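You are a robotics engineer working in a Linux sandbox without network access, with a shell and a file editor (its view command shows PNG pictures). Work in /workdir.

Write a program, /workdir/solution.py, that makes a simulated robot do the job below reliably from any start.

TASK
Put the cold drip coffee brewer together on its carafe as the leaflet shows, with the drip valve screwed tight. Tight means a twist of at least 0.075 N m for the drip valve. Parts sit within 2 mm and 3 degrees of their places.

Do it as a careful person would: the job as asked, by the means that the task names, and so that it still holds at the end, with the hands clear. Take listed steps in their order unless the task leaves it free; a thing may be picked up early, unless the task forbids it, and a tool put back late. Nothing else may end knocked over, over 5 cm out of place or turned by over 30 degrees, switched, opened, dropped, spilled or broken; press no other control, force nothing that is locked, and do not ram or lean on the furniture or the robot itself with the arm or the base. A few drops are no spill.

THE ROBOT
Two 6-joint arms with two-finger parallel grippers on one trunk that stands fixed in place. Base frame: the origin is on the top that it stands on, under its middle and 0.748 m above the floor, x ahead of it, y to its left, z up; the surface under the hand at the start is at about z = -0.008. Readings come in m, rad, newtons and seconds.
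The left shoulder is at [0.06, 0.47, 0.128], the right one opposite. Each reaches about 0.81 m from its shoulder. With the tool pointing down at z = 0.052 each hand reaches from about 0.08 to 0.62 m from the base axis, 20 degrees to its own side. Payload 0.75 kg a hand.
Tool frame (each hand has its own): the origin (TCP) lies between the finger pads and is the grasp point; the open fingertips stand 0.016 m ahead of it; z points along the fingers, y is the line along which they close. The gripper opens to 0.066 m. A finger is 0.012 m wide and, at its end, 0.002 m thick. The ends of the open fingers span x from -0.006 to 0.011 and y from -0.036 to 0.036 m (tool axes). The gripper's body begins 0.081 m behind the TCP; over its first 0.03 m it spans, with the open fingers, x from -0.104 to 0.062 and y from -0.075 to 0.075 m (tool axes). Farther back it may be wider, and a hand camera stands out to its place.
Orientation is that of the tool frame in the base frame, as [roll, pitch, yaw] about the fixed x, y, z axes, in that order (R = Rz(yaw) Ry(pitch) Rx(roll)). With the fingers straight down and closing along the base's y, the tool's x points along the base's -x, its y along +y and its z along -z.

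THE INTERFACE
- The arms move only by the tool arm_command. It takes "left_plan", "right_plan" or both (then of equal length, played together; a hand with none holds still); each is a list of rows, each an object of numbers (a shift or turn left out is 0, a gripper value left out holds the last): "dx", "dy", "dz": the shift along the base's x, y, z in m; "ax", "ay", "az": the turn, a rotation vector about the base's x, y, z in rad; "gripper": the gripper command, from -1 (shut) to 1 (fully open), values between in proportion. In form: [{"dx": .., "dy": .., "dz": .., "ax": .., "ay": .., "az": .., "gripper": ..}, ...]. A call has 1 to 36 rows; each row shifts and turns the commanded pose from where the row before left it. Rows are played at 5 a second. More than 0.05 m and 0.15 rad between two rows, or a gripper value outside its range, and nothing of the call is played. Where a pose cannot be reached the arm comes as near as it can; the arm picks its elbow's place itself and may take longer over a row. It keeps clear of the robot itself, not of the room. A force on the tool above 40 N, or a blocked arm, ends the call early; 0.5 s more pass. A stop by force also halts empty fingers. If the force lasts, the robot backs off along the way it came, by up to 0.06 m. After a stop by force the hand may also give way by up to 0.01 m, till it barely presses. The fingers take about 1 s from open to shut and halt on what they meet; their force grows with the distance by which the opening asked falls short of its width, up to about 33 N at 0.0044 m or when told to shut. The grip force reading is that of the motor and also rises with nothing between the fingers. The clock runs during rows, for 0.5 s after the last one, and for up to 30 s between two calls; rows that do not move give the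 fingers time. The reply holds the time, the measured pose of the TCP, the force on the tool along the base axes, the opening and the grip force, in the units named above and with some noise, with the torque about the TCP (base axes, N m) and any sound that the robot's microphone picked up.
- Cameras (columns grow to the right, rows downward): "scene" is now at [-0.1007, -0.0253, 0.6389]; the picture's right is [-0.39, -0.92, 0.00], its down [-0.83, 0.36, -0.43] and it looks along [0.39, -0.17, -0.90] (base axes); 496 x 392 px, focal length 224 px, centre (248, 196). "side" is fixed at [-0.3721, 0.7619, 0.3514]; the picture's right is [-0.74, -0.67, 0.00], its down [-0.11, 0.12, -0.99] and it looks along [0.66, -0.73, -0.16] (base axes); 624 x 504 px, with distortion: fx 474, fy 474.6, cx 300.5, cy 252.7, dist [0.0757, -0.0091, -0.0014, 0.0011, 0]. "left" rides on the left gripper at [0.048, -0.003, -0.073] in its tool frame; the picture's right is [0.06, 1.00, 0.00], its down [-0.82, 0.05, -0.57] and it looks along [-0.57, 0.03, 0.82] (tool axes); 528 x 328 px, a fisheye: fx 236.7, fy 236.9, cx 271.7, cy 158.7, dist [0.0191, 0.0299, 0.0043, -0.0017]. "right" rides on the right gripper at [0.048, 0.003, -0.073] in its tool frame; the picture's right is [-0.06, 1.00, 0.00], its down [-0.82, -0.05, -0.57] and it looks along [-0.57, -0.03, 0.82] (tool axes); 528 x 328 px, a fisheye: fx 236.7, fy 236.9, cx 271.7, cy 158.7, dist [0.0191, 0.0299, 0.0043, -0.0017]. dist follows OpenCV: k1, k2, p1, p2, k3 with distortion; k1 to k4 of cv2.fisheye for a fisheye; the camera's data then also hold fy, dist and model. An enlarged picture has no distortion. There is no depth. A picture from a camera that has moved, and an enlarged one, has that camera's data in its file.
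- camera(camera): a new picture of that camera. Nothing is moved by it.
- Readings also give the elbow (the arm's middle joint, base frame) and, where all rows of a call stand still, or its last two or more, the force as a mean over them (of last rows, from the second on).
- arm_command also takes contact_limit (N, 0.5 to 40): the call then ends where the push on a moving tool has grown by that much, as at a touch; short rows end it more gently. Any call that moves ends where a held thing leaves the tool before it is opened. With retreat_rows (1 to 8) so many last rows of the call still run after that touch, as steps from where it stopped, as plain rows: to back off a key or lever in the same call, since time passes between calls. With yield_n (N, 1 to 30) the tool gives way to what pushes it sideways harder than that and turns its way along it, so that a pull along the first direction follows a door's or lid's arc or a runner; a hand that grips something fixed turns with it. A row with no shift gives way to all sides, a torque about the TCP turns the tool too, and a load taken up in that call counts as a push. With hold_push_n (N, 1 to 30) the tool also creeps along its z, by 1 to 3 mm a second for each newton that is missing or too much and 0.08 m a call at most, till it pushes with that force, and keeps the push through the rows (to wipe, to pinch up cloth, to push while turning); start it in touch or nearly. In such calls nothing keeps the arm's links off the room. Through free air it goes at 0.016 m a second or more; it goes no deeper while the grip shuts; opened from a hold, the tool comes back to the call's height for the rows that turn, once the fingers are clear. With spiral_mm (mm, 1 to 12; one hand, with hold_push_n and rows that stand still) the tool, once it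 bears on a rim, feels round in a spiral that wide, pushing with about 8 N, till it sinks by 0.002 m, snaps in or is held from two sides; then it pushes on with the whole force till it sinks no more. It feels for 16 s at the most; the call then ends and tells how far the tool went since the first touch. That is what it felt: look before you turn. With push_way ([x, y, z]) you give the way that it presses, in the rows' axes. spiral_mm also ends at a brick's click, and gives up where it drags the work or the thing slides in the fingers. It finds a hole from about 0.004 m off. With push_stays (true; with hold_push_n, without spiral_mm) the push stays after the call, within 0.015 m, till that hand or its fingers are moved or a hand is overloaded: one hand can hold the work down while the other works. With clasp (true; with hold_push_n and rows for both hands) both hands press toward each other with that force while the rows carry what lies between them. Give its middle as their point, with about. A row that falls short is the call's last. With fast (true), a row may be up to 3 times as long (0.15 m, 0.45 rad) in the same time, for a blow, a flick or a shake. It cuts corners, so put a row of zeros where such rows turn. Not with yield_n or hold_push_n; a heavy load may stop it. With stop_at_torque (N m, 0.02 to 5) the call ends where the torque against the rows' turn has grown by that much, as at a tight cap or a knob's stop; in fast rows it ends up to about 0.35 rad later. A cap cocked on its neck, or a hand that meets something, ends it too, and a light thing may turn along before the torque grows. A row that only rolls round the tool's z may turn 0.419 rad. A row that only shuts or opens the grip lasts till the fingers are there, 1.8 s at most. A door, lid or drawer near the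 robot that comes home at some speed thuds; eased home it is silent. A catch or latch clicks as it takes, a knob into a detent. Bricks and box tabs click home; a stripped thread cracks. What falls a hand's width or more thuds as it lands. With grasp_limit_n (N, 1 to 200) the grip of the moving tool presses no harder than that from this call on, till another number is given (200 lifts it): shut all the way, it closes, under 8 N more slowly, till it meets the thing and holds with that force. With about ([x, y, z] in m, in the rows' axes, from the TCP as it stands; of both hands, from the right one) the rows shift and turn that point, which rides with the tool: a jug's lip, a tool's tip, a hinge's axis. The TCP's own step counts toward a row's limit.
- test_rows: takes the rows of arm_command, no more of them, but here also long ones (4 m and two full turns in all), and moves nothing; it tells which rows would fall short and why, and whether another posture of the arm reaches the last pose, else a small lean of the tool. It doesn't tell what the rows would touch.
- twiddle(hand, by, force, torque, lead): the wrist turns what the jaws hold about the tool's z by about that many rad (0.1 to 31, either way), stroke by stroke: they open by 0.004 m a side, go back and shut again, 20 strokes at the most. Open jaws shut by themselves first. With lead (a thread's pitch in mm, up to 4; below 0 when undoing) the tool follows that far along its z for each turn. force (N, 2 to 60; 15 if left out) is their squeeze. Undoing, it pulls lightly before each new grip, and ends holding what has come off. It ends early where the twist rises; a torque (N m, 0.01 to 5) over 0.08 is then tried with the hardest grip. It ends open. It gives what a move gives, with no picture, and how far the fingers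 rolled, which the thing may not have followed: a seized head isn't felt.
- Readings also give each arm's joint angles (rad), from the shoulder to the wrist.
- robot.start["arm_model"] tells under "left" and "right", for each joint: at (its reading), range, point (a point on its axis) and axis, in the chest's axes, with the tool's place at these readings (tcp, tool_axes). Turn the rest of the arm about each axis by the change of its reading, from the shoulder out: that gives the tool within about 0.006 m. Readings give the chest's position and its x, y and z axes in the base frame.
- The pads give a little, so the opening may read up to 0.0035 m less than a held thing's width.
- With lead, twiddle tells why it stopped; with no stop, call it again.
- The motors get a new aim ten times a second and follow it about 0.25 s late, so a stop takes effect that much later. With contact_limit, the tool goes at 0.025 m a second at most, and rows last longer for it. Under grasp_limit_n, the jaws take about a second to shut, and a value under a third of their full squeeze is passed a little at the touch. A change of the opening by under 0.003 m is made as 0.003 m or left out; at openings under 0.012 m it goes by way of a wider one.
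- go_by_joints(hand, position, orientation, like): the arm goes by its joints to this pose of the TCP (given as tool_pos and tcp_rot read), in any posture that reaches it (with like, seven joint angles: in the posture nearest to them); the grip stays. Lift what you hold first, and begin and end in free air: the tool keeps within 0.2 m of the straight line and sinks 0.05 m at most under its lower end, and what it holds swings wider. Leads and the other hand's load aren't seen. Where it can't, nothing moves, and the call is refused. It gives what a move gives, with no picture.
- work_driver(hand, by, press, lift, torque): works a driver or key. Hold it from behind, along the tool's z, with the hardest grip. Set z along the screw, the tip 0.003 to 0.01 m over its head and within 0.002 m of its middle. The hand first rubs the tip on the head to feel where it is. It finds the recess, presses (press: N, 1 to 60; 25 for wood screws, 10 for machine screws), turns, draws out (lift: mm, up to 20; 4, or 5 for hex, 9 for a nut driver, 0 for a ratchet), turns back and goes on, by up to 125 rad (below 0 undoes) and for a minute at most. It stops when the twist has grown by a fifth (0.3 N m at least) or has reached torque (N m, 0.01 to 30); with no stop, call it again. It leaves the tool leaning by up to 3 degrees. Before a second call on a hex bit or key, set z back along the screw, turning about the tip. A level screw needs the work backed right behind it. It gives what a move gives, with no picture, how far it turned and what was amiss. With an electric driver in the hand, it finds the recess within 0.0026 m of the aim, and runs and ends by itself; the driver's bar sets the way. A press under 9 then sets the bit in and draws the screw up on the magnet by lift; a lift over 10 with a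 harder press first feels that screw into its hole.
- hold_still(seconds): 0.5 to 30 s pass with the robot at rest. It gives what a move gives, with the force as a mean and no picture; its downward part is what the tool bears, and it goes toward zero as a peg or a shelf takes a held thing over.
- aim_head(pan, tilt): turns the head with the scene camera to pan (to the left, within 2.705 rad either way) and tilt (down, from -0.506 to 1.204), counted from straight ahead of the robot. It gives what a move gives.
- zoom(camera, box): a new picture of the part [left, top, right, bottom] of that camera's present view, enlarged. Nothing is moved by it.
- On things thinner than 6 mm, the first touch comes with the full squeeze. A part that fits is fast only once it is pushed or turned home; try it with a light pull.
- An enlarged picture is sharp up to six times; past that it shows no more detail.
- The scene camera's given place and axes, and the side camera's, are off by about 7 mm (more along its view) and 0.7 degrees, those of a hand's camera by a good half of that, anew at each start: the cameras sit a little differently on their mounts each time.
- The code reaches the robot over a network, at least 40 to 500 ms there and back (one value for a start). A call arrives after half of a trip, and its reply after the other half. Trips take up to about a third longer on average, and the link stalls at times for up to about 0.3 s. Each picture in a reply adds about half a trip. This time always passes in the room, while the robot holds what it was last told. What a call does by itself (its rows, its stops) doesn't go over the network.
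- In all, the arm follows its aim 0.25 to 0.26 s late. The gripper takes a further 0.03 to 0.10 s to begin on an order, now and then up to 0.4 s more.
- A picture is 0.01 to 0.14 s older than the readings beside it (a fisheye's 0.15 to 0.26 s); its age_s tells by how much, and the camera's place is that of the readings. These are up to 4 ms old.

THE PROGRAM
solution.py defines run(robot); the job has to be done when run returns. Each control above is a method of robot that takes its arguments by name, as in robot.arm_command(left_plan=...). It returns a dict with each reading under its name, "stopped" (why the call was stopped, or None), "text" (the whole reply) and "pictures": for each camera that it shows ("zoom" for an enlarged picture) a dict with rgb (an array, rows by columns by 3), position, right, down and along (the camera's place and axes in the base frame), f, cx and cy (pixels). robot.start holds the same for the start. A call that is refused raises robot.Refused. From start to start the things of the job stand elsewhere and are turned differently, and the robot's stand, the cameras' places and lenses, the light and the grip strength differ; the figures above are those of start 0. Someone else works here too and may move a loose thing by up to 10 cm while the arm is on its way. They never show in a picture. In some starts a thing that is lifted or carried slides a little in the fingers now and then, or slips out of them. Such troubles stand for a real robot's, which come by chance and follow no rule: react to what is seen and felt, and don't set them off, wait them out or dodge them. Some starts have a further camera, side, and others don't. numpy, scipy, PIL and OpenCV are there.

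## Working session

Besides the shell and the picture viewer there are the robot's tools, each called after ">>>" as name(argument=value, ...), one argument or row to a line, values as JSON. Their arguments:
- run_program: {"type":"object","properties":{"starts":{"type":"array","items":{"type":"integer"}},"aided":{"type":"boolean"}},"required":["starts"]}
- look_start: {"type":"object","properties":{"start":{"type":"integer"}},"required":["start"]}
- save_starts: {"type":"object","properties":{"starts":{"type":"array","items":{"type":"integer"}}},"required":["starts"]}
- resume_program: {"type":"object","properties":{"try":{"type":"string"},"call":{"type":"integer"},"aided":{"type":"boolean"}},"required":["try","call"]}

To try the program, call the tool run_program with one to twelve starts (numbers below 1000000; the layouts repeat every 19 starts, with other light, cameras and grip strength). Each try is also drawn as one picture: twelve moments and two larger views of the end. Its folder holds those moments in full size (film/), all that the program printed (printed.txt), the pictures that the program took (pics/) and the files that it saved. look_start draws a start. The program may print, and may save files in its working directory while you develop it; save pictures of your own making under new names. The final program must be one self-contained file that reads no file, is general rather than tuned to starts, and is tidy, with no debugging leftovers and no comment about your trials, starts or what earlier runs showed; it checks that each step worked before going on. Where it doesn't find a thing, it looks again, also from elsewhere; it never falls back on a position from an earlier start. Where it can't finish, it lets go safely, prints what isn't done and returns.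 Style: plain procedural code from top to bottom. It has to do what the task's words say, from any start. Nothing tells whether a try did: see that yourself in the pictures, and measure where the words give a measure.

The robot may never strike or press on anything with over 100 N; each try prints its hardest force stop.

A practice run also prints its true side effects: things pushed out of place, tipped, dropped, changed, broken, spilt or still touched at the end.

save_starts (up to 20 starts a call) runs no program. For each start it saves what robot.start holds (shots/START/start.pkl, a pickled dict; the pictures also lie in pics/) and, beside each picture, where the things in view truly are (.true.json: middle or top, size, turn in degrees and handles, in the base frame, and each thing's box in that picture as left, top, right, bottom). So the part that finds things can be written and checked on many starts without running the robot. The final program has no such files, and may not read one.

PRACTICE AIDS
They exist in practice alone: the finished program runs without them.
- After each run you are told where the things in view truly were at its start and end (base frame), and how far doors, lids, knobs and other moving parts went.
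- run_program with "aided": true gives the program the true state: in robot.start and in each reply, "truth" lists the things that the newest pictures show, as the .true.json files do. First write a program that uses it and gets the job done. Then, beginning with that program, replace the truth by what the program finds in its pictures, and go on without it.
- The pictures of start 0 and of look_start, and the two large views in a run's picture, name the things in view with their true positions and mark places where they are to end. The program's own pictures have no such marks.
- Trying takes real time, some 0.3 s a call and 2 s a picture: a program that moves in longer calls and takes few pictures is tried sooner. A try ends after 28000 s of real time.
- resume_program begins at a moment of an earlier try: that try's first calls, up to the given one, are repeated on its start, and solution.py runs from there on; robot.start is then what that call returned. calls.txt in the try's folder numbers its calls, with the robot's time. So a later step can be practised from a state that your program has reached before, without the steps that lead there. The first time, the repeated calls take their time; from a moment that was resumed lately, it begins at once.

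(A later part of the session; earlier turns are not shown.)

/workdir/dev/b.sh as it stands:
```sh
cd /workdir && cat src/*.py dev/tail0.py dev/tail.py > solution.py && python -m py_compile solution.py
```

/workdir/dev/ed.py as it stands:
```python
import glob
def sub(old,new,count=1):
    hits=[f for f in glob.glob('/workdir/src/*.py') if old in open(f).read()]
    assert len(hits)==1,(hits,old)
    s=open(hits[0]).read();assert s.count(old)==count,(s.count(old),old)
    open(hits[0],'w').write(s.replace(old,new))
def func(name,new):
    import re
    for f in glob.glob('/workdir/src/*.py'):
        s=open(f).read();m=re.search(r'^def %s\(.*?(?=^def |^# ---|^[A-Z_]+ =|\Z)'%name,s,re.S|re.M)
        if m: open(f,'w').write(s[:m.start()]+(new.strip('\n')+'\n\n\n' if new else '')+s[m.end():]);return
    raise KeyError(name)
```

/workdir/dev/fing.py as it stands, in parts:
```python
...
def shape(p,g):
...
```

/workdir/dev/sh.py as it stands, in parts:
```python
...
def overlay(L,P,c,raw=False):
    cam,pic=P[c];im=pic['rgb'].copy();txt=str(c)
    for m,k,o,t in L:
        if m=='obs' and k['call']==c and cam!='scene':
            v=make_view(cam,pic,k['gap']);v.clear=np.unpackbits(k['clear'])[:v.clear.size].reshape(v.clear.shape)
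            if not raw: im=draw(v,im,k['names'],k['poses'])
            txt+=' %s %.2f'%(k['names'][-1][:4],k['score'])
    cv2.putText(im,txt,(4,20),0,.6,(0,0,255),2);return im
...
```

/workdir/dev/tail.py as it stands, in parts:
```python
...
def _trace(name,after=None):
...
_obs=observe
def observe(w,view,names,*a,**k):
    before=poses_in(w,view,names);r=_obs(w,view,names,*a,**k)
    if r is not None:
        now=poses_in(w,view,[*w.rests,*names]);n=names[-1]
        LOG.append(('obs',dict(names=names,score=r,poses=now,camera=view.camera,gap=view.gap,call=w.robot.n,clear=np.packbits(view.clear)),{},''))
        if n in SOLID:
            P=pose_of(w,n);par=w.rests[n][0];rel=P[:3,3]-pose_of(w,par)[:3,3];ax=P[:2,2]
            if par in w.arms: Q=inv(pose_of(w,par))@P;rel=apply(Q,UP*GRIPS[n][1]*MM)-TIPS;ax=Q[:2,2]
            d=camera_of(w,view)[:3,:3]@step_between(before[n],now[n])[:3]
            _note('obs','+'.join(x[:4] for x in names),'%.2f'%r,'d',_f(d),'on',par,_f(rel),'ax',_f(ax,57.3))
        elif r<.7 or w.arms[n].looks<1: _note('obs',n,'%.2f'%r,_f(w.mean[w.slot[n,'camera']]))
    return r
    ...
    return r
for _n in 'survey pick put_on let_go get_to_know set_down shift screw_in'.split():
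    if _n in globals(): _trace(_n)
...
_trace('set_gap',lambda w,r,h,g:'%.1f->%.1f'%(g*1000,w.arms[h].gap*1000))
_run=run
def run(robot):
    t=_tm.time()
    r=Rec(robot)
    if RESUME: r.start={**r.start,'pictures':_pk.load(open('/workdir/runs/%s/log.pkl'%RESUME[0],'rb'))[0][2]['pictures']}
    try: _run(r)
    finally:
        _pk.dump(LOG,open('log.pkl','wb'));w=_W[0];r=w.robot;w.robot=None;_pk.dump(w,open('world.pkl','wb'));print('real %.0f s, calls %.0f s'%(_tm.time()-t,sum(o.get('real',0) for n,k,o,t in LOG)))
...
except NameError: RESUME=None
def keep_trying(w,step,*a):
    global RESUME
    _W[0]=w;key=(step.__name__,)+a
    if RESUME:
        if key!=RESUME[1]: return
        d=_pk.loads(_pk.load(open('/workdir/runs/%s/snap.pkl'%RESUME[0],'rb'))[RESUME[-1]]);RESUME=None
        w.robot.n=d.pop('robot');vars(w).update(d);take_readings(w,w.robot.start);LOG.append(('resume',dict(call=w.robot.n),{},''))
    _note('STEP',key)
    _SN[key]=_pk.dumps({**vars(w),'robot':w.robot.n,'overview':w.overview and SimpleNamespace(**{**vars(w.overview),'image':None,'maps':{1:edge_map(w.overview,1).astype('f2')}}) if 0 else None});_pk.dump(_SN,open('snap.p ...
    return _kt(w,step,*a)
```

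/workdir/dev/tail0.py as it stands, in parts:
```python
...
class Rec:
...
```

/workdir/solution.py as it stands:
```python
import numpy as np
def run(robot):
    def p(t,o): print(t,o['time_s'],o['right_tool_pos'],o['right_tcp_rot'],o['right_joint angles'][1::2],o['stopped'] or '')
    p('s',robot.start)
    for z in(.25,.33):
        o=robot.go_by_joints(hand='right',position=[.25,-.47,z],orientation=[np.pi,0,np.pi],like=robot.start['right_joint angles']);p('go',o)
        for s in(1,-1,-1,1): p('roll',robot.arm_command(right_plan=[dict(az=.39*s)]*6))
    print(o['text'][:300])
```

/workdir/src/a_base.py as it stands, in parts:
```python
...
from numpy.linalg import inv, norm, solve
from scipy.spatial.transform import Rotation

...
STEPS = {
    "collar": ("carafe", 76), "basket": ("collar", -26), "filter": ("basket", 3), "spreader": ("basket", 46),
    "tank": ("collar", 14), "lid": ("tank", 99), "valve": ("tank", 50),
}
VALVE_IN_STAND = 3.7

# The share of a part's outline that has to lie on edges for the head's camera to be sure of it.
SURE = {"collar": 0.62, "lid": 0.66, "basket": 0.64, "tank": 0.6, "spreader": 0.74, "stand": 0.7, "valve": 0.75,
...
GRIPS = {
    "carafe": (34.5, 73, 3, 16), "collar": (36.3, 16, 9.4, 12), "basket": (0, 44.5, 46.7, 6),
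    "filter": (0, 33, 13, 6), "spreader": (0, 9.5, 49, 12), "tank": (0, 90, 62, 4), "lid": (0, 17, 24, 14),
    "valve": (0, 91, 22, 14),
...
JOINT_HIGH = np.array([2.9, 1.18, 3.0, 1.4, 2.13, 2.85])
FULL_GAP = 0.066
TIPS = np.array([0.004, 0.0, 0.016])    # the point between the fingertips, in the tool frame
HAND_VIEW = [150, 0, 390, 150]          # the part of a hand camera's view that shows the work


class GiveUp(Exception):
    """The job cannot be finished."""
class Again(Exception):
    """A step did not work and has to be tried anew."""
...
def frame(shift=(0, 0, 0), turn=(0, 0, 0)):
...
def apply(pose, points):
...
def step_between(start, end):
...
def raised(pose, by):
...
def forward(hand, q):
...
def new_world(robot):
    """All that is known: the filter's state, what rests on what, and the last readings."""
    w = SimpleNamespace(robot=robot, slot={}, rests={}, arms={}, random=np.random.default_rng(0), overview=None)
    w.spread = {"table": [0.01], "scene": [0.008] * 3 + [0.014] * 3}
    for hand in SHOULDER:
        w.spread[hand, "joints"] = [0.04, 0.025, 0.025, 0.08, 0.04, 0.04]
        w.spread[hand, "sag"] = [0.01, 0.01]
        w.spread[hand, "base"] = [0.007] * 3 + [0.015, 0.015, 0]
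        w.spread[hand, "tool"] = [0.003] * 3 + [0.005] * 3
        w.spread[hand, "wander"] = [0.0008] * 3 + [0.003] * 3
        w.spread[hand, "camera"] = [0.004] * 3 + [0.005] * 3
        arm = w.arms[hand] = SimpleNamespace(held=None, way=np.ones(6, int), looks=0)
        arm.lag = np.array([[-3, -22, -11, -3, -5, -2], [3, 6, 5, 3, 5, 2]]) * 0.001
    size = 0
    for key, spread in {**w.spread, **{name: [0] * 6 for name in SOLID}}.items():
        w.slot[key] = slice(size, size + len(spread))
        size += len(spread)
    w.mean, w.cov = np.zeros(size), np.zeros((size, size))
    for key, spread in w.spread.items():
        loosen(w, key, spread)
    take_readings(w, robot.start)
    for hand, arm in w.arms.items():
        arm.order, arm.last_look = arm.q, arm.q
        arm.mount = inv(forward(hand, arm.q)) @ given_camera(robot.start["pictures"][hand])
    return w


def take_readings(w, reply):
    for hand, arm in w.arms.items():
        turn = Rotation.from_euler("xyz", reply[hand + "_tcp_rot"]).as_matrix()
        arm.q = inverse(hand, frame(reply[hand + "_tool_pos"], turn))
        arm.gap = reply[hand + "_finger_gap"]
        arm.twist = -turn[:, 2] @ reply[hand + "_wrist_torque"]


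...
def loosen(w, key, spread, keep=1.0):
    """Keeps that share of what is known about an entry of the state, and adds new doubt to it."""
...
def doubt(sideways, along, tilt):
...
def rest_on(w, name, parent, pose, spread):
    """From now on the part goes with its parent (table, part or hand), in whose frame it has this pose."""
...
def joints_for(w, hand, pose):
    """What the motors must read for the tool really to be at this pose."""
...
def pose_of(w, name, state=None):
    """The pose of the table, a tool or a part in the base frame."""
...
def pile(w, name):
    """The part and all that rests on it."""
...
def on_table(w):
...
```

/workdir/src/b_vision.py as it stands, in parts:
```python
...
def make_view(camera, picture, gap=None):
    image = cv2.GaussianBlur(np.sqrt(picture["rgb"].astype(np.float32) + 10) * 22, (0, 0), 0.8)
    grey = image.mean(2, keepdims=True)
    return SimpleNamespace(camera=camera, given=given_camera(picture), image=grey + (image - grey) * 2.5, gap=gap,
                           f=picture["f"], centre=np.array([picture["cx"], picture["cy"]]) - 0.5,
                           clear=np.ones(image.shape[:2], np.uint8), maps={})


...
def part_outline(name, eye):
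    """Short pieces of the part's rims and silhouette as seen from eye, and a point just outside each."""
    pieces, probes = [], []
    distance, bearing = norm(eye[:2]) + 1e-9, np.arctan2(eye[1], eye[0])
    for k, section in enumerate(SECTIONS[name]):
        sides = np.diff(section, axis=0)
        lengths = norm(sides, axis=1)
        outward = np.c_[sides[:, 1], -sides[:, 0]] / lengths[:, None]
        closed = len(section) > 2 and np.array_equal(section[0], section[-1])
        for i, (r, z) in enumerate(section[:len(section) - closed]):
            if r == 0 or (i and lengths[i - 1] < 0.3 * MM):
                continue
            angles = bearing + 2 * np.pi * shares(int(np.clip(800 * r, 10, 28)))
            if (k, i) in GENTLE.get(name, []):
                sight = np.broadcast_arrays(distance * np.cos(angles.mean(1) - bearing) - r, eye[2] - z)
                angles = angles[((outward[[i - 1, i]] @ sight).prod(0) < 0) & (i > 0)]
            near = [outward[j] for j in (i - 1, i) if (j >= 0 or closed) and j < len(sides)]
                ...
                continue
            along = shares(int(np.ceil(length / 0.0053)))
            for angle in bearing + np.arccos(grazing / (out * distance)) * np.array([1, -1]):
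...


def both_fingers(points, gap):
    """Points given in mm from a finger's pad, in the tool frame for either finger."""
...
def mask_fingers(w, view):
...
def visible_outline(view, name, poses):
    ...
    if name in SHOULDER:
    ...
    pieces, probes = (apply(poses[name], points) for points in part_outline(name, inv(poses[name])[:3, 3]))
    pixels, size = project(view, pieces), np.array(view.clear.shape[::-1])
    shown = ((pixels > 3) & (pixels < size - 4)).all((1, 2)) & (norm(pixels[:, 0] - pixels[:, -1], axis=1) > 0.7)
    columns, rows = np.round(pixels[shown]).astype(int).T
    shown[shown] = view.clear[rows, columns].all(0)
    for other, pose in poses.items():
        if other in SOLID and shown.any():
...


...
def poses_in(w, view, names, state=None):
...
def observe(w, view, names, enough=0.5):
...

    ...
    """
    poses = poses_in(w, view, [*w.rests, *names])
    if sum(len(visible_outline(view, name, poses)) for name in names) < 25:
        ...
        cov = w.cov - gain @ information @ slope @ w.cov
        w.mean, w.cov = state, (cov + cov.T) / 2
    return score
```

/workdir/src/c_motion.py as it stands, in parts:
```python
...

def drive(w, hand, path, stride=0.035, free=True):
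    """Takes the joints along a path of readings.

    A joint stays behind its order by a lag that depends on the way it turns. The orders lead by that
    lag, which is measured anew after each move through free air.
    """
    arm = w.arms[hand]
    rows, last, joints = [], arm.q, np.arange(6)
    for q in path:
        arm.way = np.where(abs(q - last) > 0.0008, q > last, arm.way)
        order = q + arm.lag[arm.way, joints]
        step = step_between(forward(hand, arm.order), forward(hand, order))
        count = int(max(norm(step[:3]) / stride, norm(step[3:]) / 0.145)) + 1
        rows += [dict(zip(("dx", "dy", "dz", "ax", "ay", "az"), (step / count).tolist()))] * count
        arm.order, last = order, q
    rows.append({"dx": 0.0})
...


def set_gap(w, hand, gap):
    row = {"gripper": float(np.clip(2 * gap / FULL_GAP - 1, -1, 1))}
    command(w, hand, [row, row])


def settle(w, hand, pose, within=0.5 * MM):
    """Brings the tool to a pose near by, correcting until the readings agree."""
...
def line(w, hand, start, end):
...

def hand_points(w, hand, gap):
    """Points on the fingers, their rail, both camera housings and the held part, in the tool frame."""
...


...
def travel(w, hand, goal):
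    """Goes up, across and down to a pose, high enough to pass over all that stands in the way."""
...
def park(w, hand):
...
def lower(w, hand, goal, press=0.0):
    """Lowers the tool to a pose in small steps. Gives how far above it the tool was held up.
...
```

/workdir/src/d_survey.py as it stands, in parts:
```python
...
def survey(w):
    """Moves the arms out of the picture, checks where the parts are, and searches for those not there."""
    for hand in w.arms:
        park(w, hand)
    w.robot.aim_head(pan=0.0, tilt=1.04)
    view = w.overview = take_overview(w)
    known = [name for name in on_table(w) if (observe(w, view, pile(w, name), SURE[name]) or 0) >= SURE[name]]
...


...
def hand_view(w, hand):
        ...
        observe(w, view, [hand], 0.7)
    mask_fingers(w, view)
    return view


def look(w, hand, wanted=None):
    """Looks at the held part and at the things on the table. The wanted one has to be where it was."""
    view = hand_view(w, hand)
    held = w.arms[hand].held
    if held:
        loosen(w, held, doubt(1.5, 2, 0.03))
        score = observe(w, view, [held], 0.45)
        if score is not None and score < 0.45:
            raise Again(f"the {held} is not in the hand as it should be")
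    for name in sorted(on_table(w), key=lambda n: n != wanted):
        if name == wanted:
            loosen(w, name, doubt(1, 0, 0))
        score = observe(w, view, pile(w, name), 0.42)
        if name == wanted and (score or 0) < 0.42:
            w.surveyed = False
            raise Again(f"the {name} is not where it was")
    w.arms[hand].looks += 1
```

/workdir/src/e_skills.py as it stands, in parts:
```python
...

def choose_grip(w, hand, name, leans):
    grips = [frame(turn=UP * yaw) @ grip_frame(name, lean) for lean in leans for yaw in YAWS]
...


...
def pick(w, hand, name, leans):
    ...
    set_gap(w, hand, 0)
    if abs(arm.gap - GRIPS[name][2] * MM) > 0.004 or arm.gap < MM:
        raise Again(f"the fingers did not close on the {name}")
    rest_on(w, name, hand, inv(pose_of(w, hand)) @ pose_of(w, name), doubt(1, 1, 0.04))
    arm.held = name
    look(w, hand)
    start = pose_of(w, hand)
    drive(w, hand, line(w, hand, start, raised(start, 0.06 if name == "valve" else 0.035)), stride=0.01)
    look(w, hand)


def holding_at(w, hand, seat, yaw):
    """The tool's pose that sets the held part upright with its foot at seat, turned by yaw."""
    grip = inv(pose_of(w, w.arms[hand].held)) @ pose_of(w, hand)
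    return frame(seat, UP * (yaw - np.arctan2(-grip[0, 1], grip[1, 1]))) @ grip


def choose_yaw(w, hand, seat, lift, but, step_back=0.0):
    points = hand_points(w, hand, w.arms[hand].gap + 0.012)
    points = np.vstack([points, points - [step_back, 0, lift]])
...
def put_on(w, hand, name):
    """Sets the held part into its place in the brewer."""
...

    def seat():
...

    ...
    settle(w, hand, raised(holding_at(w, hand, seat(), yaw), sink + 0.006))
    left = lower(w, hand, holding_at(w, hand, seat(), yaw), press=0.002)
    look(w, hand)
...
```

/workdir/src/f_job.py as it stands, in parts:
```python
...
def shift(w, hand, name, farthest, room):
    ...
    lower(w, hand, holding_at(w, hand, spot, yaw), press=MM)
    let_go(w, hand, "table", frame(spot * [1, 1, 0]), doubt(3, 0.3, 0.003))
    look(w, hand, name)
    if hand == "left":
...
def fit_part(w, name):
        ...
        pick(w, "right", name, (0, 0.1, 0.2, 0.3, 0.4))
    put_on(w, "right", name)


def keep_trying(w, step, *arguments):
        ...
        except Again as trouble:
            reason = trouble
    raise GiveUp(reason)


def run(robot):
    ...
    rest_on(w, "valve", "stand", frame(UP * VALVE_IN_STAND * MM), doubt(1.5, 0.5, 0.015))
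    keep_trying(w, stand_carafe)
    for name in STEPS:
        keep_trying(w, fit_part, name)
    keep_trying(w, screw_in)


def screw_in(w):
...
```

```bash
cd /workdir/dev && cp -r ../src ../src_v1 && cat > p1.py <<'E'
from ed import *
sub('from scipy.spatial.transform import Rotation','from scipy.spatial import ConvexHull\nfrom scipy.spatial.transform import Rotation')
sub('"valve": ("tank", 50)','"valve": ("tank", 44)')
sub('"collar": ("carafe", 76)','"collar": ("carafe", 76.5)')
sub('VALVE_IN_STAND = 3.7\n','VALVE_IN_STAND = 3.7\nTIGHT = 0.075   # N m\n')
sub('''FULL_GAP = 0.066
''','''FULL_GAP = 0.066
STROKE = 2.75                           # how far the wrist rolls to either side when screwing
STIFFNESS = 120                         # of the shoulder and the elbow, N m / rad
''')
sub('''        arm.lag = np.array([[-3, -22, -11, -3, -5, -2], [3, 6, 5, 3, 5, 2]]) * 0.001''','''        arm.lag = np.array([[-2, 4, -12, -2, -2, -2], [2, 11, 0, 2, 2, 2]]) * 0.001''')
sub('''        arm.gap = reply[''','''        arm.posture = reply[hand + "_joint angles"]
        arm.gap = reply[''')
sub('''
                           clear=np.ones(image.shape[:2], np.uint8), maps={})''',' maps={})')
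sub('''    distance, bearing = norm(eye[:2]) + 1e-9, np.arctan2(eye[1], eye[0])
''','''    distance, bearing = norm(eye[:2]) + 1e-9, np.arctan2(eye[1], eye[0])
    fine = np.clip(0.2 / norm(eye - UP * HEIGHT[name]), 1, 2)
''')
sub('np.clip(800 * r, 10, 28)','np.clip(800 * r * fine, 10 * fine, 28)')
sub('length / 0.0053','fine * length / 0.0053')
func('mask_fingers','''
def behind_fingers(gap, eye, points):
    """Which of the points a finger hides from the eye, all in the tool frame."""
    wedge = [(x, y, 16) for x in (-0.4, 9.1) for y in (0, 3)] + [(x, y, -52) for x in (-25.5, 23) for y in (6.9, 31)]
    knuckle = [(x, y, z) for x, z in ((20, -36), (28.5, -42), (31, -50), (-25, -55)) for y in (6, 30)]
    hidden = np.zeros(len(points), bool)
    for corners in both_fingers(wedge, gap) + both_fingers(knuckle, gap):
        faces = ConvexHull(corners).equations
        near, far = (p @ faces[:, :3].T + faces[:, 3] - 0.8 * MM for p in (eye, points))
        crossing = near / (near - far + 1e-12)
        hidden |= np.where(far < near, crossing, 0).max(1) < np.where(far > near, crossing, 1).min(1)
    return hidden
''')
sub('np.array(view.clear.shape[::-1])','np.array(view.image.shape[1::-1])')
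sub('''    columns, rows = np.round(pixels[shown]).astype(int).T
    shown[shown] = view.clear[rows, columns].all(0)
''','''    if view.camera in poses:
        back = inv(poses[view.camera])
        ends = apply(back, pieces[shown][:, [0, 3]].reshape(-1, 3))
        shown[shown] = ~behind_fingers(view.gap, back[:3, 3], ends).reshape(-1, 2).any(1)
''')
sub('poses = poses_in(w, view, [*w.rests, *names])','poses = poses_in(w, view, [*w.rests, *w.arms])')
sub('''        w.mean, w.cov = state, (cov + cov.T) / 2
    return score

''','''        w.mean, w.cov = state, (cov + cov.T) / 2
    return score


def track(w, view, name, enough, spread):
    """Observes a part with all on it. It is taken to have moved, by about that spread, if that fits clearly better."""
    before = w.mean.copy(), w.cov.copy()
    stayed = observe(w, view, pile(w, name), enough)
    if stayed is None:
        return None
    after, better = (w.mean, w.cov), max(enough, stayed + 0.04)
    w.mean, w.cov = before
    loosen(w, name, spread)
    moved = observe(w, view, pile(w, name), better)
    if moved < better:
        w.mean, w.cov = after
        return stayed
    return moved


''')
func('command','''
def take_command(w, hand):
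    """Tells the arm to stay where it is, so that the pose from which its rows count is known exactly."""
    arm = w.arms[hand]
    arm.order = arm.q + lag_of(arm, arm.q).mean(0)
    pose = forward(hand, arm.order)
    turn = Rotation.from_matrix(pose[:3, :3]).as_euler("xyz")
    reply = w.robot.go_by_joints(hand=hand, position=pose[:3, 3].tolist(), orientation=turn.tolist(), like=arm.posture)
    take_readings(w, reply)


def command(w, hand, rows, **limits):
    """Plays the rows. Gives the reason if they were stopped."""
    reply = w.robot.arm_command(**{hand + "_plan": rows}, **limits)
    take_readings(w, reply)
    return reply["stopped"]


def send(w, hand, orders, stride):
    arm, rows = w.arms[hand], []
    for order in orders:
        step = step_between(forward(hand, arm.order), forward(hand, order))
        count = int(max(norm(step[:3]) / stride, norm(step[3:]) / 0.145)) + 1
        rows += [dict(zip(("dx", "dy", "dz", "ax", "ay", "az"), (step / count).tolist()))] * count
        arm.order = order
    rows.append({"dx": 0.0})
    for first in range(0, len(rows), 36):
        stopped = command(w, hand, rows[first:first + 36])
        if stopped:
            arm.order = arm.q
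            raise Again(stopped)


def levers(q):
    """How far the wrist lies ahead of the shoulder and of the elbow, as entries for all six joints."""
    forearm = FOREARM * np.sin(q[1] + q[2])
    return np.array([0, UPPER_ARM * np.sin(q[1] + UPPER_LEAN) + forearm, forearm, 0, 0, 0])


def lag_of(arm, q):
    """How far the joints stay behind their orders, turning backward and forward. The shoulder's grows with reach."""
    return arm.lag + np.outer([-0.1, -0.04], [0, levers(q)[1], 0, 0, 0, 0])
''')
func('drive','''
def drive(w, hand, path, stride=0.035, free=True):
    """Takes the joints along a path of readings.

    The orders lead by the joints' lag, which is measured anew after each move through free air.
    """
    arm = w.arms[hand]
    orders, joints = [], np.arange(6)
    for last, q in zip([arm.q, *path], path):
        arm.way = np.where(abs(q - last) > 0.0008, q > last, arm.way)
        orders.append(q + lag_of(arm, q)[arm.way, joints])
    send(w, hand, orders, stride)
    if free:
        arm.lag[arm.way, joints] += np.clip(path[-1] - arm.q, -0.015, 0.015)
''')
func('set_gap','''
def set_gap(w, hand, gap):
    if abs(w.arms[hand].gap - gap) > MM:
        command(w, hand, [{"gripper": float(np.clip(2 * gap / FULL_GAP - 1, -1, 1))}] * 2)
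''')
sub('''    mask_fingers(w, view)
''','')
func('look','''
def look(w, hand, wanted=None):
    """Looks at the held part and at the things on the table. The wanted one has to be about where it was."""
    view = hand_view(w, hand)
    held = w.arms[hand].held
    if held:
        loosen(w, held, doubt(0.2, 0.2, 0.003))
        score = track(w, view, held, 0.45, doubt(3, 4, 0.08))
        if score is not None and score < 0.45:
            raise Again(f"the {held} is not in the hand as it should be")
    if wanted:
        loosen(w, wanted, doubt(0.5, 0, 0))
        if (track(w, view, wanted, 0.45, doubt(6, 0, 0)) or 0) < 0.45:
            w.surveyed = False
            raise Again(f"the {wanted} is not where it was")
    for name in on_table(w):
        if name != wanted:
            observe(w, view, pile(w, name))
    w.arms[hand].looks += 1
    return view
''')
sub('''    if abs(arm.gap - GRIPS[name][2] * MM) > 0.004 or arm.gap < MM:
''','''    if not is_gripped(arm, name):
''')
sub('''def choose_grip(''','''def is_gripped(arm, name):
    return arm.gap > 1.5 * MM and abs(arm.gap - GRIPS[name][2] * MM) < 0.0045


def choose_grip(''')
func('let_go','''
def let_go(w, hand):
    arm = w.arms[hand]
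    set_gap(w, hand, arm.gap + (GRIPS[arm.held][3] if arm.held else 12) * MM)
    arm.held = None
    lift(w, hand, 0.045)
    set_gap(w, hand, FULL_GAP)
''')
sub('''def hand_points(''','''def lift(w, hand, by):
    start = pose_of(w, hand)
    drive(w, hand, line(w, hand, start, raised(start, by)), stride=0.01)


def hand_points(''')
sub('''    start = pose_of(w, hand)
    drive(w, hand, line(w, hand, start, raised(start, 0.06 if name == "valve" else 0.035)), stride=0.01)
''','''    lift(w, hand, 0.06 if name == "valve" else 0.035)
''')
sub('''"basket": (0, 44.5, 46.7, 6)''','''"basket": (0, 44.5, 46.7, 7.5)''');sub('(0, 33, 13, 6)','(0, 33, 13, 7.5)');sub('(0, 90, 62, 4)','(0, 90, 62, 8)')
sub('''    look(w, hand)
    if name == "valve":
        return
    let_go(w, hand, parent, frame(UP * rise * MM), doubt(1.5, 1.5, 0.03))
    look(w, hand, "carafe")
''','''    look(w, hand)
    if pose_of(w, name)[2, 3] - seat()[2] > 0.004:
        raise Again(f"the {name} does not go into its place")
    rest_on(w, name, parent, frame(UP * rise * MM), doubt(0.7, 1, 0.01))
    let_go(w, hand)


def inspect(w, name):
    """Checks from above that a part sits in its place."""
    score = track(w, look(w, "right", "carafe"), name, 0.45, doubt(3, 4, 0.08))
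    off = w.mean[w.slot[name]]
    if norm(off[:2]) > 0.0025 or abs(off[2]) > 0.003 or norm(off[3:]) > 0.05:
        raise Again(f"the {name} does not sit in its place")
''')
sub('    left = lower(w, hand, holding_at(w, hand, seat(), yaw), press=0.002)','    lower(w, hand, holding_at(w, hand, seat(), yaw), press=0.002)')
sub('''    let_go(w, hand, "table", frame(spot * [1, 1, 0]), doubt(3, 0.3, 0.003))
''','''    rest_on(w, name, "table", frame(spot * [1, 1, 0]), doubt(3, 0.3, 0.003))
    let_go(w, hand)
''')
sub('''    put_on(w, "right", name)
''','''    put_on(w, "right", name)
    inspect(w, name)
''')
func('screw_in','')
sub('''def keep_trying(''','''# ---------------------------------------------------------------- screwing

def over_valve(w):
    """The tool's pose around the valve's knob, with the wrist rolled back."""
    pose = frame(apply(pose_of(w, "valve"), UP * (0.089 + TIPS[2])), [0, np.pi, 0])
    return pose @ frame(turn=-UP * (STROKE + joints_for(w, "right", pose)[5]))


def roll(w, angle, pace, **limits):
    """Rolls the right wrist and no other joint. Tells whether it was stopped."""
    arm = w.arms["right"]
    count = int(abs(angle) / pace) + 1
    turn = forward("right", arm.order)[:3, 2] * angle / count
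    rows = [dict(zip(("ax", "ay", "az"), turn.tolist()))] * count + [{"dx": 0.0}]
    stopped = command(w, "right", rows, **limits)
    arm.order = np.r_[arm.order[:5], arm.q[5] if stopped else arm.order[5] + angle]
    return stopped


def screw_stroke(w, push):
    """Grips the knob, turns it as far as the wrist or the thread goes, and lets go. Gives the angle and the twist.

    Pushing down meanwhile keeps the tank from turning along.
    """
    arm = w.arms["right"]
    settle(w, "right", over_valve(w), 0.7 * MM)
    set_gap(w, "right", 0)
    if not is_gripped(arm, "valve"):
        raise Again("the fingers did not close on the valve")
    at_ease = np.where(levers(arm.q), arm.q + lag_of(arm, arm.q).mean(0), arm.order)
    send(w, "right", [at_ease + levers(arm.q) * push / STIFFNESS], 0.008)
    roll(w, 2 * STROKE - 0.1, 0.2, stop_at_torque=1.6 * TIGHT)
    roll(w, 0.04, 0.02)
    angle, twist = arm.q[5] + STROKE, arm.twist
    send(w, "right", [np.r_[at_ease[:5], arm.q[5]]], 0.012)
    set_gap(w, "right", 0.042)
    roll(w, -STROKE - arm.order[5], 0.4)
    return angle, twist - abs(arm.twist)


def screw_in(w):
    """Turns the valve down its thread, until it has twice withstood more than the twist asked for."""
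    travel(w, "right", raised(over_valve(w), 0.03))
    turned, withstood = 0, 0
    for _ in range(9):
        look(w, "right", "carafe")
        angle, twist = screw_stroke(w, 11 if turned < 21 else 15)
        turned += angle
        withstood = withstood + 1 if twist > 1.3 * TIGHT else 0
        if withstood > 1 and angle < 1:
            return let_go(w, "right")
    raise GiveUp("the valve does not get tight")


# ---------------------------------------------------------------- the job

def back_off(w):
    """Brings the hands into free air after a step has failed, and notes what they have lost."""
    for hand, arm in w.arms.items():
        if arm.held and not is_gripped(arm, arm.held):
            rest_on(w, arm.held, "table", frame(pose_of(w, arm.held)[:3, 3] * [1, 1, 0]), doubt(10, 0.3, 0.003))
            arm.held = None
        if arm.held:
            lift(w, hand, 0.03)
        elif arm.gap < FULL_GAP - MM:
            let_go(w, hand)
            w.surveyed = False


def keep_trying(''')
sub('''            reason = trouble
''','''            reason = trouble
            back_off(w)
''')
sub('''    keep_trying(w, stand_carafe)
''','''    for hand in w.arms:
        take_command(w, hand)
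    keep_trying(w, stand_carafe)
''')
sub('''    keep_trying(w, screw_in)
''','''    keep_trying(w, screw_in)
    park(w, "right")
''')
s=open('tail.py').read()
s=s.replace("now=poses_in(w,view,[*w.rests,*names])","now=poses_in(w,view,[*w.rests,*w.arms])").replace(",clear=np.packbits(view.clear)","")
s=s.replace("""def observe(w,view,names,*a,**k):
    before=poses_in(w,view,names);r=_obs(w,view,names,*a,**k)
""","""_trk=track;_sc=[]
def track(w,view,name,*a):
    _sc.append('');names=pile(w,name);before=poses_in(w,view,names);r=_trk(w,view,name,*a);x=' '.join(_sc);_sc.clear()
    return _rep(w,view,names,before,r,x)
def observe(w,view,names,*a,**k):
    before=poses_in(w,view,names);r=_obs(w,view,names,*a,**k)
    if _sc: _sc.append('%.2f'%(r or 0));return r
    return _rep(w,view,names,before,r,'%.2f'%(r or 0))
def _rep(w,view,names,before,r,x):
""").replace("'+'.join(x[:4] for x in names),'%.2f'%r","names[0]+'+'*(len(names)-1),x")
s=s.replace("shift screw_in'","shift screw_in inspect back_off'")
s=s.replace("_run=run","_trace('roll',lambda w,r,a,*x,**k:'%.2f to %.2f lag %.0f tw %.2f %s'%(a,w.arms['right'].q[5],(w.arms['right'].order-w.arms['right'].q)[5]*1000,w.arms['right'].twist,r or ''));_trace('screw_stroke',lambda w,r,p:'%.2f %.2f'%r)\n_run=run")
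s=s.replace("t=_tm.time()\n    r=Rec(robot)","t=_tm.time()\n    r=Rec(robot);_W[0]=SimpleNamespace(robot=r)")
s+='''
_tc=take_command
def take_command(w,h):
    if not RESUME: _tc(w,h)
'''
open('tail.py','w').write(s)
s=open('sh.py').read().replace(";v.clear=np.unpackbits(k['clear'])[:v.clear.size].reshape(v.clear.shape)","");open('sh.py','w').write(s)
E
python p1.py && bash b.sh
```

```text
(no output)
```

>>> run_program(
  starts=[2],
  aided=true,
)

```text
start 2: the program crashed; ended at 357 s after 224 calls; force stops 0; side effects: none; picture: runs/018_start2/film.png
truly, at the start (base frame, m): glass carafe middle [0.377, -0.047, 0.04], turned 129.0 degrees; wooden collar middle [0.257, 0.088, 0.009], turned -109.0 degrees; grounds basket middle [0.445, 0.076, 0.024], turned 142.0 degrees; mesh filter middle [0.148, 0.23, 0.018], turned 52.0 degrees; drip spreader middle [0.352, 0.193, 0.006], turned 22.0 degrees; drip tank middle [0.424, -0.203, 0.051], turned -100.0 degrees; wooden tank lid middle [0.144, -0.088, 0.011], turned -71.0 degrees; drip valve middle [0.254, -0.232, 0.053], turned 81.0 degrees; valve stand middle [0.255, -0.232, 0.02], turned -99.0 degrees; small orange button middle [0.343, 0.316, 0.01], turned 86.0 degrees; ball top middle [0.431, 0.303, 0.022], turned 86.0 degrees; small black button middle [0.282, 0.321, 0.01], turned 86.0 degrees; small black button middle [0.347, 0.377, 0.01], turned 86.0 degrees; small orange button middle [0.287, 0.382, 0.01], turned 86.0 degrees; dust washer middle [0.436, 0.369, 0.019], turned 86.0 degrees; peg board middle [0.436, 0.367, 0.01], turned -94.0 degrees
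truly, at the end (base frame, m): glass carafe middle [0.106, -0.225, 0.04], turned 130.0 degrees; wooden collar middle [0.106, -0.224, 0.086], turned 171.0 degrees; grounds basket middle [0.106, -0.224, 0.075], turned 132.0 degrees; mesh filter middle [0.15, 0.014, 0.018], turned 33.0 degrees; drip spreader middle [0.352, 0.193, 0.006], turned 22.0 degrees; drip tank middle [0.424, -0.203, 0.051], turned -100.0 degrees; wooden tank lid middle [0.144, -0.088, 0.011], turned -71.0 degrees; drip valve middle [0.254, -0.232, 0.053], turned 81.0 degrees; small orange button middle [0.287, 0.382, 0.01], turned 86.0 degrees; small black button middle [0.347, 0.377, 0.01], turned 86.0 degrees; small black button middle [0.282, 0.321, 0.01], turned 86.0 degrees; small orange button middle [0.343, 0.316, 0.01], turned 86.0 degrees; small black button middle [0.291, 0.443, 0.01], turned 86.0 degrees; small black button middle [0.352, 0.438, 0.01], turned 86.0 degrees; tea set leaflet middle [0.426, -0.585, 0.13], turned -94.0 degrees; dust washer middle [0.436, 0.369, 0.019], turned 86.0 degrees
real 362 s, calls 316 s
Traceback (most recent call last):
  File "solution.py", line 1176, in run
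    try: _run(r)
         ~~~~^^^
  File "solution.py", line 1105, in run
    keep_trying(w, fit_part, name)
    ~~~~~~~~~~~^^^^^^^^^^^^^^^^^^^
  File "solution.py", line 1191, in keep_trying
    return _kt(w,step,*a)
  File "solution.py", line 1092, in keep_trying
    raise GiveUp(reason)
<run_path>.GiveUp: there is no free way
```

```bash
cd /workdir && cat > dev/t.sh <<'E'
# t.sh RUN [from [to]] : trace without side observations
awk -v a=${2:-0} -v b=${3:-99999} '$1>=a&&$1<=b' /workdir/runs/$1*/trace.txt | grep -v 'obs [a-z+]* [01]\.[0-9]* d\|set_gap [1-9]' | sed 's/  */ /g; s/-0\.0/0/g; s/ 0\.0\b/ 0/g' | cut -c1-140
E
bash dev/t.sh 018
```

```text
 2 STEP ('stand_carafe',)
 2 survey
 3 travel [250 470 298][1.4 0.7 0.5][0.1 0.2 0.3] n=1
 4 travel [250 -470 298][1.2 0.8 0][0.2 0.3 0.2] n=1
 17 shift right carafe
 17 pick right carafe
 17 get_to_know right carafe
 18 travel [347 -31 214][-0.5 -1.4 1.6][3.8 -2.8 -0.1] n=1
 19 obs right 0.93 [-0.7 -1.8 2.1 0.1 2.5 -0.1]
 19 obs carafe 0.54 0.54 d [18.5 -7.3 -7.6] on table [374.9 -48.6 0] ax [0.2 0]
 20 travel [347 -31 194][0.9 0.3 -1.6][2.1 -1.4 -0.1] n=1
 21 obs carafe 0.57 0.57 d [1.5 0.9 0.6] on table [375.2 -47.4 0.1] ax [0.2 -0.1]
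 22 travel [347 -31 184][-0.8 -1.9 -3.1][-0.6 0.2 0] n=1
 23 obs carafe 0.69 0.68 d [1.0 0.6 0.5] on table [375.8 -46.6 0.1] ax [0.2 -0.1]
 24 travel [348 -26 144][-0.2 0.8 9.4][0.9 -0.6 0] n=1
 25 obs carafe 0.59 0.59 d [-0.2 0 -0.1] on table [375.6 -46.6 0.1] ax [0.2 -0.1]
 27 settle [-0.6 0.5 1.0][0.0 0.1 0] n=2
 28 obs carafe 0.56 0.56 d [0.3 0.6 0.2] on table [375.7 -46.1 0.1] ax [0.2 -0.1]
 35 settle [-0.1 0 0.2][-0.1 0 0] n=6
 40 lower [-0.1 0.5 3.0][0.2 -0.1 0.1] n=5
 41 set_gap 0->3.6 n=1
 42 obs carafe 0.56 0.56 d [0.3 0.1 0.4] on right [0.3 -34.0 1.4] ax [-0.3 -0.2]
 44 obs carafe 0.58 0.58 d [-0.1 0.1 0] on right [0.2 -33.9 1.4] ax [-0.3 -0.2]
 45 travel [78 -204 128][0.9 -0.5 1.0][0.0 -0.1 -0.1] n=1
 46 obs carafe 0.59 0.59 d [-0.1 0.1 0] on right [0.2 -33.9 1.4] ax [-0.3 -0.3]
 47 settle [-0.1 0.4 0.2][-0.1 0 0] n=1
 51 lower [-0.2 0.6 1.2][0 0.1 -0.1] n=4
 51 let_go right
 55 obs carafe 0.60 0.60 d [-0.3 0.5 0.5] on table [105.0 -225.0 0] ax [0.0 0]
 55 STEP ('fit_part', 'collar')
 55 pick right collar
 56 travel [228 63 82][3.4 -1.2 6.0][0.7 -0.1 -0.1] n=1
 57 obs collar 0.84 0.84 d [1.3 0.1 -0.5] on table [254.9 88.4 -0.2] ax [0.1 0]
 61 settle [-0.7 0.3 2.4][0.1 -0.1 -0.1] n=4
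 62 obs collar 0.84 0.84 d [0.2 0 0] on table [254.9 88.4 -0.2] ax [0.1 0]
 69 settle [0.5 0.5 -1.7][0.1 0 0.1] n=6
 73 lower [-0.5 -0.9 -2.0][-0.4 0.2 0.1] n=4
 74 set_gap 0->8.6 n=1
 75 obs collar 0.80 0.80 d [-1.0 -1.0 0.1] on right [0.5 -36.2 -2.1] ax [-0.1 0.4]
 77 obs collar 0.80 0.80 d [0 0 0.1] on right [0.5 -36.2 -2.2] ax [0 0.4]
 77 put_on right collar
 78 travel [99 -164 153][-0.4 1.6 1.6][-0.1 0 -0.2] n=1
 79 obs collar 0.86 0.86 d [0 0.1 0] on right [0.5 -36.1 -2.2] ax [0 0.4]
 79 obs carafe 0.56 0.56 d [0.2 0.2 0.2] on table [105.1 -224.7 0] ax [0.0 0]
 80 settle [0.4 0.3 -2.9][-0.3 0.2 -0.2] n=1
 81 obs collar 0.90 0.91 d [0.0 0 -0.1] on right [0.5 -36.1 -2.1] ax [0 0.4]
 87 settle [-0.5 -0.4 0.4][-0.5 -0.2 0.6] n=6
 92 lower [0.8 0.5 0.4][-0.1 0.1 -0.2] n=5
 93 obs collar 0.91 0.91 d [0 0 -0.1] on right [0.5 -36.1 -2.1] ax [0 0.4]
 93 let_go right
 96 inspect collar
 97 obs carafe+ 0.79 0.79 d [0.2 0.4 -0.1] on carafe [0.3 0.3 76.5] ax [-0.1 -0.2]
 97 obs collar 0.87 0.87 d [0.0 0 0] on carafe [0.3 0.4 76.4] ax [-0.2 -0.2]
 97 STEP ('fit_part', 'basket')
 98 travel [250 -470 298][-1.9 0.8 2.4][-0.1 -0.6 0] n=1
 98 shift left basket
 98 pick left basket
 98 get_to_know left basket
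 99 travel [443 77 184][-1.6 -0.1 3.0][-0.2 -0.2 -0.3] n=1
 100 obs left 0.92 [1.2 -6.2 -0.2 -0.8 3.1 2.3]
 100 obs basket 0.72 0.72 d [5.0 8.5 -6.3] on table [443.6 76.8 0.2] ax [0 0]
 101 travel [443 77 164][-0.4 0.4 0.7][-0.1 0.1 -0.1] n=1
 102 obs basket 0.76 0.76 d [0.9 -1.0 0.1] on table [444.0 76.4 0.2] ax [0 0]
 103 travel [443 77 154][-0.2 -0.7 1.5][-0.3 -0.1 -0.1] n=1
 104 obs basket 0.76 0.76 d [0.8 -0.6 0.1] on table [444.6 75.8 0.2] ax [0 0]
 105 travel [445 76 111][1.6 1.9 3.0][0.2 -0.1 0] n=1
 106 obs basket 0.77 0.77 d [0.3 0.1 -0.1] on table [444.6 75.8 0.2] ax [0 0]
 107 settle [0.0 -0.1 -0.5][0.0 -0.1 -0.1] n=1
 108 obs basket 0.79 0.79 d [0.3 0 -0.1] on table [444.8 75.8 0.2] ax [0 0]
 115 settle [-0.2 0.1 1.2][0.0 0 0.1] n=6
 120 lower [-0.3 -1.0 3.6][0 -0.1 -0.4] n=5
 120 !! Again('the fingers met something over the basket')
 120 back_off
 120 shift left basket
 120 pick left basket
 121 travel [445 76 111][-0.6 0.1 0.6][-0.2 -0.1 -0.3] n=1
 122 obs basket 0.75 0.75 d [-0.3 -0.2 -0.1] on table [444.6 75.5 0.2] ax [0 0]
 126 settle [-0.9 0.4 1.0][0.2 0.2 -0.2] n=4
 127 obs basket 0.78 0.78 d [0.1 0 -0.2] on table [444.6 75.6 0.2] ax [0 0]
 133 settle [0.4 -0.3 0.8][0.0 -0.2 0.1] n=5
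 137 lower [0.4 1.4 0.8][0.1 -0.2 0] n=4
 138 set_gap 0->45.4 n=1
 139 obs basket 0.84 0.84 d [0.5 0.7 0.1] on left [-0.3 -0.1 0.5] ax [-14.3 0.1]
 141 obs basket 0.85 0.85 d [0.1 -0.2 0] on left [-0.4 -0.1 0.4] ax [-14.1 0.2]
 142 travel [240 -15 99][0.3 -0.4 2.2][-0.2 0 0] n=1
 143 obs basket 0.85 0.85 d [0 -0.1 0] on left [-0.4 -0.1 0.4] ax [-14.1 0.2]
 144 settle [-1.3 -0.4 -0.4][-0.1 0 -0.3] n=1
 148 lower [0.6 -0.6 0.8][-0.1 0 0] n=4
 148 let_go left
 152 obs basket 0.79 0.79 d [0.7 -1.0 0.7] on table [240.2 -15.7 0.1] ax [0.0 0]
 153 travel [250 470 298][1.8 0.5 0.2][0.0 -0.2 0.1] n=1
 153 pick right basket
 154 travel [242 -12 110][-2.1 -0.2 5.4][-0.1 0 0.1] n=1
 155 obs basket 0.86 0.86 d [0.6 -0.6 0.9] on table [240.5 -16.0 0.2] ax [0.0 0]
 158 settle [-0.3 -0.3 0.1][-0.1 0 -0.3] n=3
 159 obs basket 0.88 0.87 d [0.0 0.3 0.6] on table [240.6 -15.8 0.2] ax [0.0 0]
 162 settle [0.1 -0.1 -1.3][0.1 0.1 0] n=2
 166 lower [-0.2 -0.3 0.9][-0.2 0.2 0.1] n=4
 167 set_gap 0->45.6 n=1
 168 obs basket 0.87 0.87 d [-0.3 -0.2 -0.7] on right [-0.1 0 1.6] ax [0.3 0]
 170 obs basket 0.86 0.86 d [0.0 0 -0.1] on right [-0.1 0 1.6] ax [0.3 0]
 170 put_on right basket
 171 travel [114 -176 199][-0.8 -1.9 -3.4][-0.2 0.1 0] n=1
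 172 obs basket 0.84 0.84 d [0.0 0 0] on right [-0.1 0 1.6] ax [0.3 0]
 172 obs carafe+ 0.87 0.87 d [-0.1 0 0.1] on carafe [0.3 0.4 76.4] ax [-0.1 -0.1]
 174 settle [0.4 0 -0.2][0 0.1 0.3] n=2
 175 obs basket 0.85 0.85 d [0.0 0 0] on right [-0.1 0 1.6] ax [0.3 0]
 176 settle [0.5 -0.1 0.1][-0.2 0 0.4] n=1
 186 lower [-0.2 0.3 1.3][0.0 -0.1 0.1] n=10
 187 obs basket 0.85 0.85 d [0.0 0 0.1] on right [-0.1 0 1.6] ax [0.3 0]
 187 let_go right
 190 inspect basket
 191 obs carafe++ 0.84 0.84 d [-0.5 0.3 1.2] on collar [-0.3 0.1 -24.9] ax [0.0 -0.1]
 191 obs basket 0.85 0.85 d [0 0 0.2] on collar [-0.3 0.1 -24.8] ax [0.0 -0.1]
 191 STEP ('fit_part', 'filter')
 192 travel [250 -470 298][0.4 -0.8 -0.1][-0.2 0.1 -0.3] n=1
 192 shift left filter
 192 pick left filter
 193 travel [147 230 99][-0.4 1.4 0.7][0.4 0 0.1] n=1
 194 obs filter 0.84 0.84 d [1.9 0.5 -1.8] on table [148.1 229.8 0] ax [0 0]
 195 settle [-0.7 0 -1.6][-0.1 0.3 -0.2] n=1
 196 obs filter 0.86 0.86 d [0 0.2 -0.1] on table [148.1 229.9 0] ax [0 0]
 202 settle [0.1 -0.2 0.1][-0.1 0.2 0.3] n=5
 206 lower [0.6 0.6 -0.1][0.4 -0.4 -0.4] n=4
 207 set_gap 0->11.5 n=1
 208 obs filter 0.84 0.85 d [0.6 0.1 0.1] on left [-0.8 0 -1.0] ax [-13.8 0.4]
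 210 obs filter 0.87 0.87 d [0.1 -0.2 0] on left [-0.9 0.1 -1.0] ax [-13.5 0.4]
 212 travel [150 16 85][0.2 0.7 1.6][-0.1 -0.4 0.6] n=2
 213 obs filter 0.91 0.91 d [0.1 -0.1 0] on left [-0.9 0.1 -1.0] ax [-13.4 0.4]
 214 settle [0.5 -0.8 0][0.0 0.2 0.1] n=1
 218 lower [-0.3 -0.4 0.2][-0.3 0 0] n=4
 218 let_go left
 222 obs filter 0.89 0.89 d [-0.1 -1.1 -0.2] on table [149.9 14.3 0] ax [0 0]
 224 travel [250 470 298][58.1 -97.6 -7.0][-2.6 -11.1 -24.7] n=2
 224 pick right filter
 224 !! Again('there is no free way')
 224 back_off
 224 pick right filter
 224 !! Again('there is no free way')
 224 back_off
 224 pick right filter
 224 !! Again('there is no free way')
 224 back_off
 224 pick right filter
 224 !! Again('there is no free way')
 224 back_off
```

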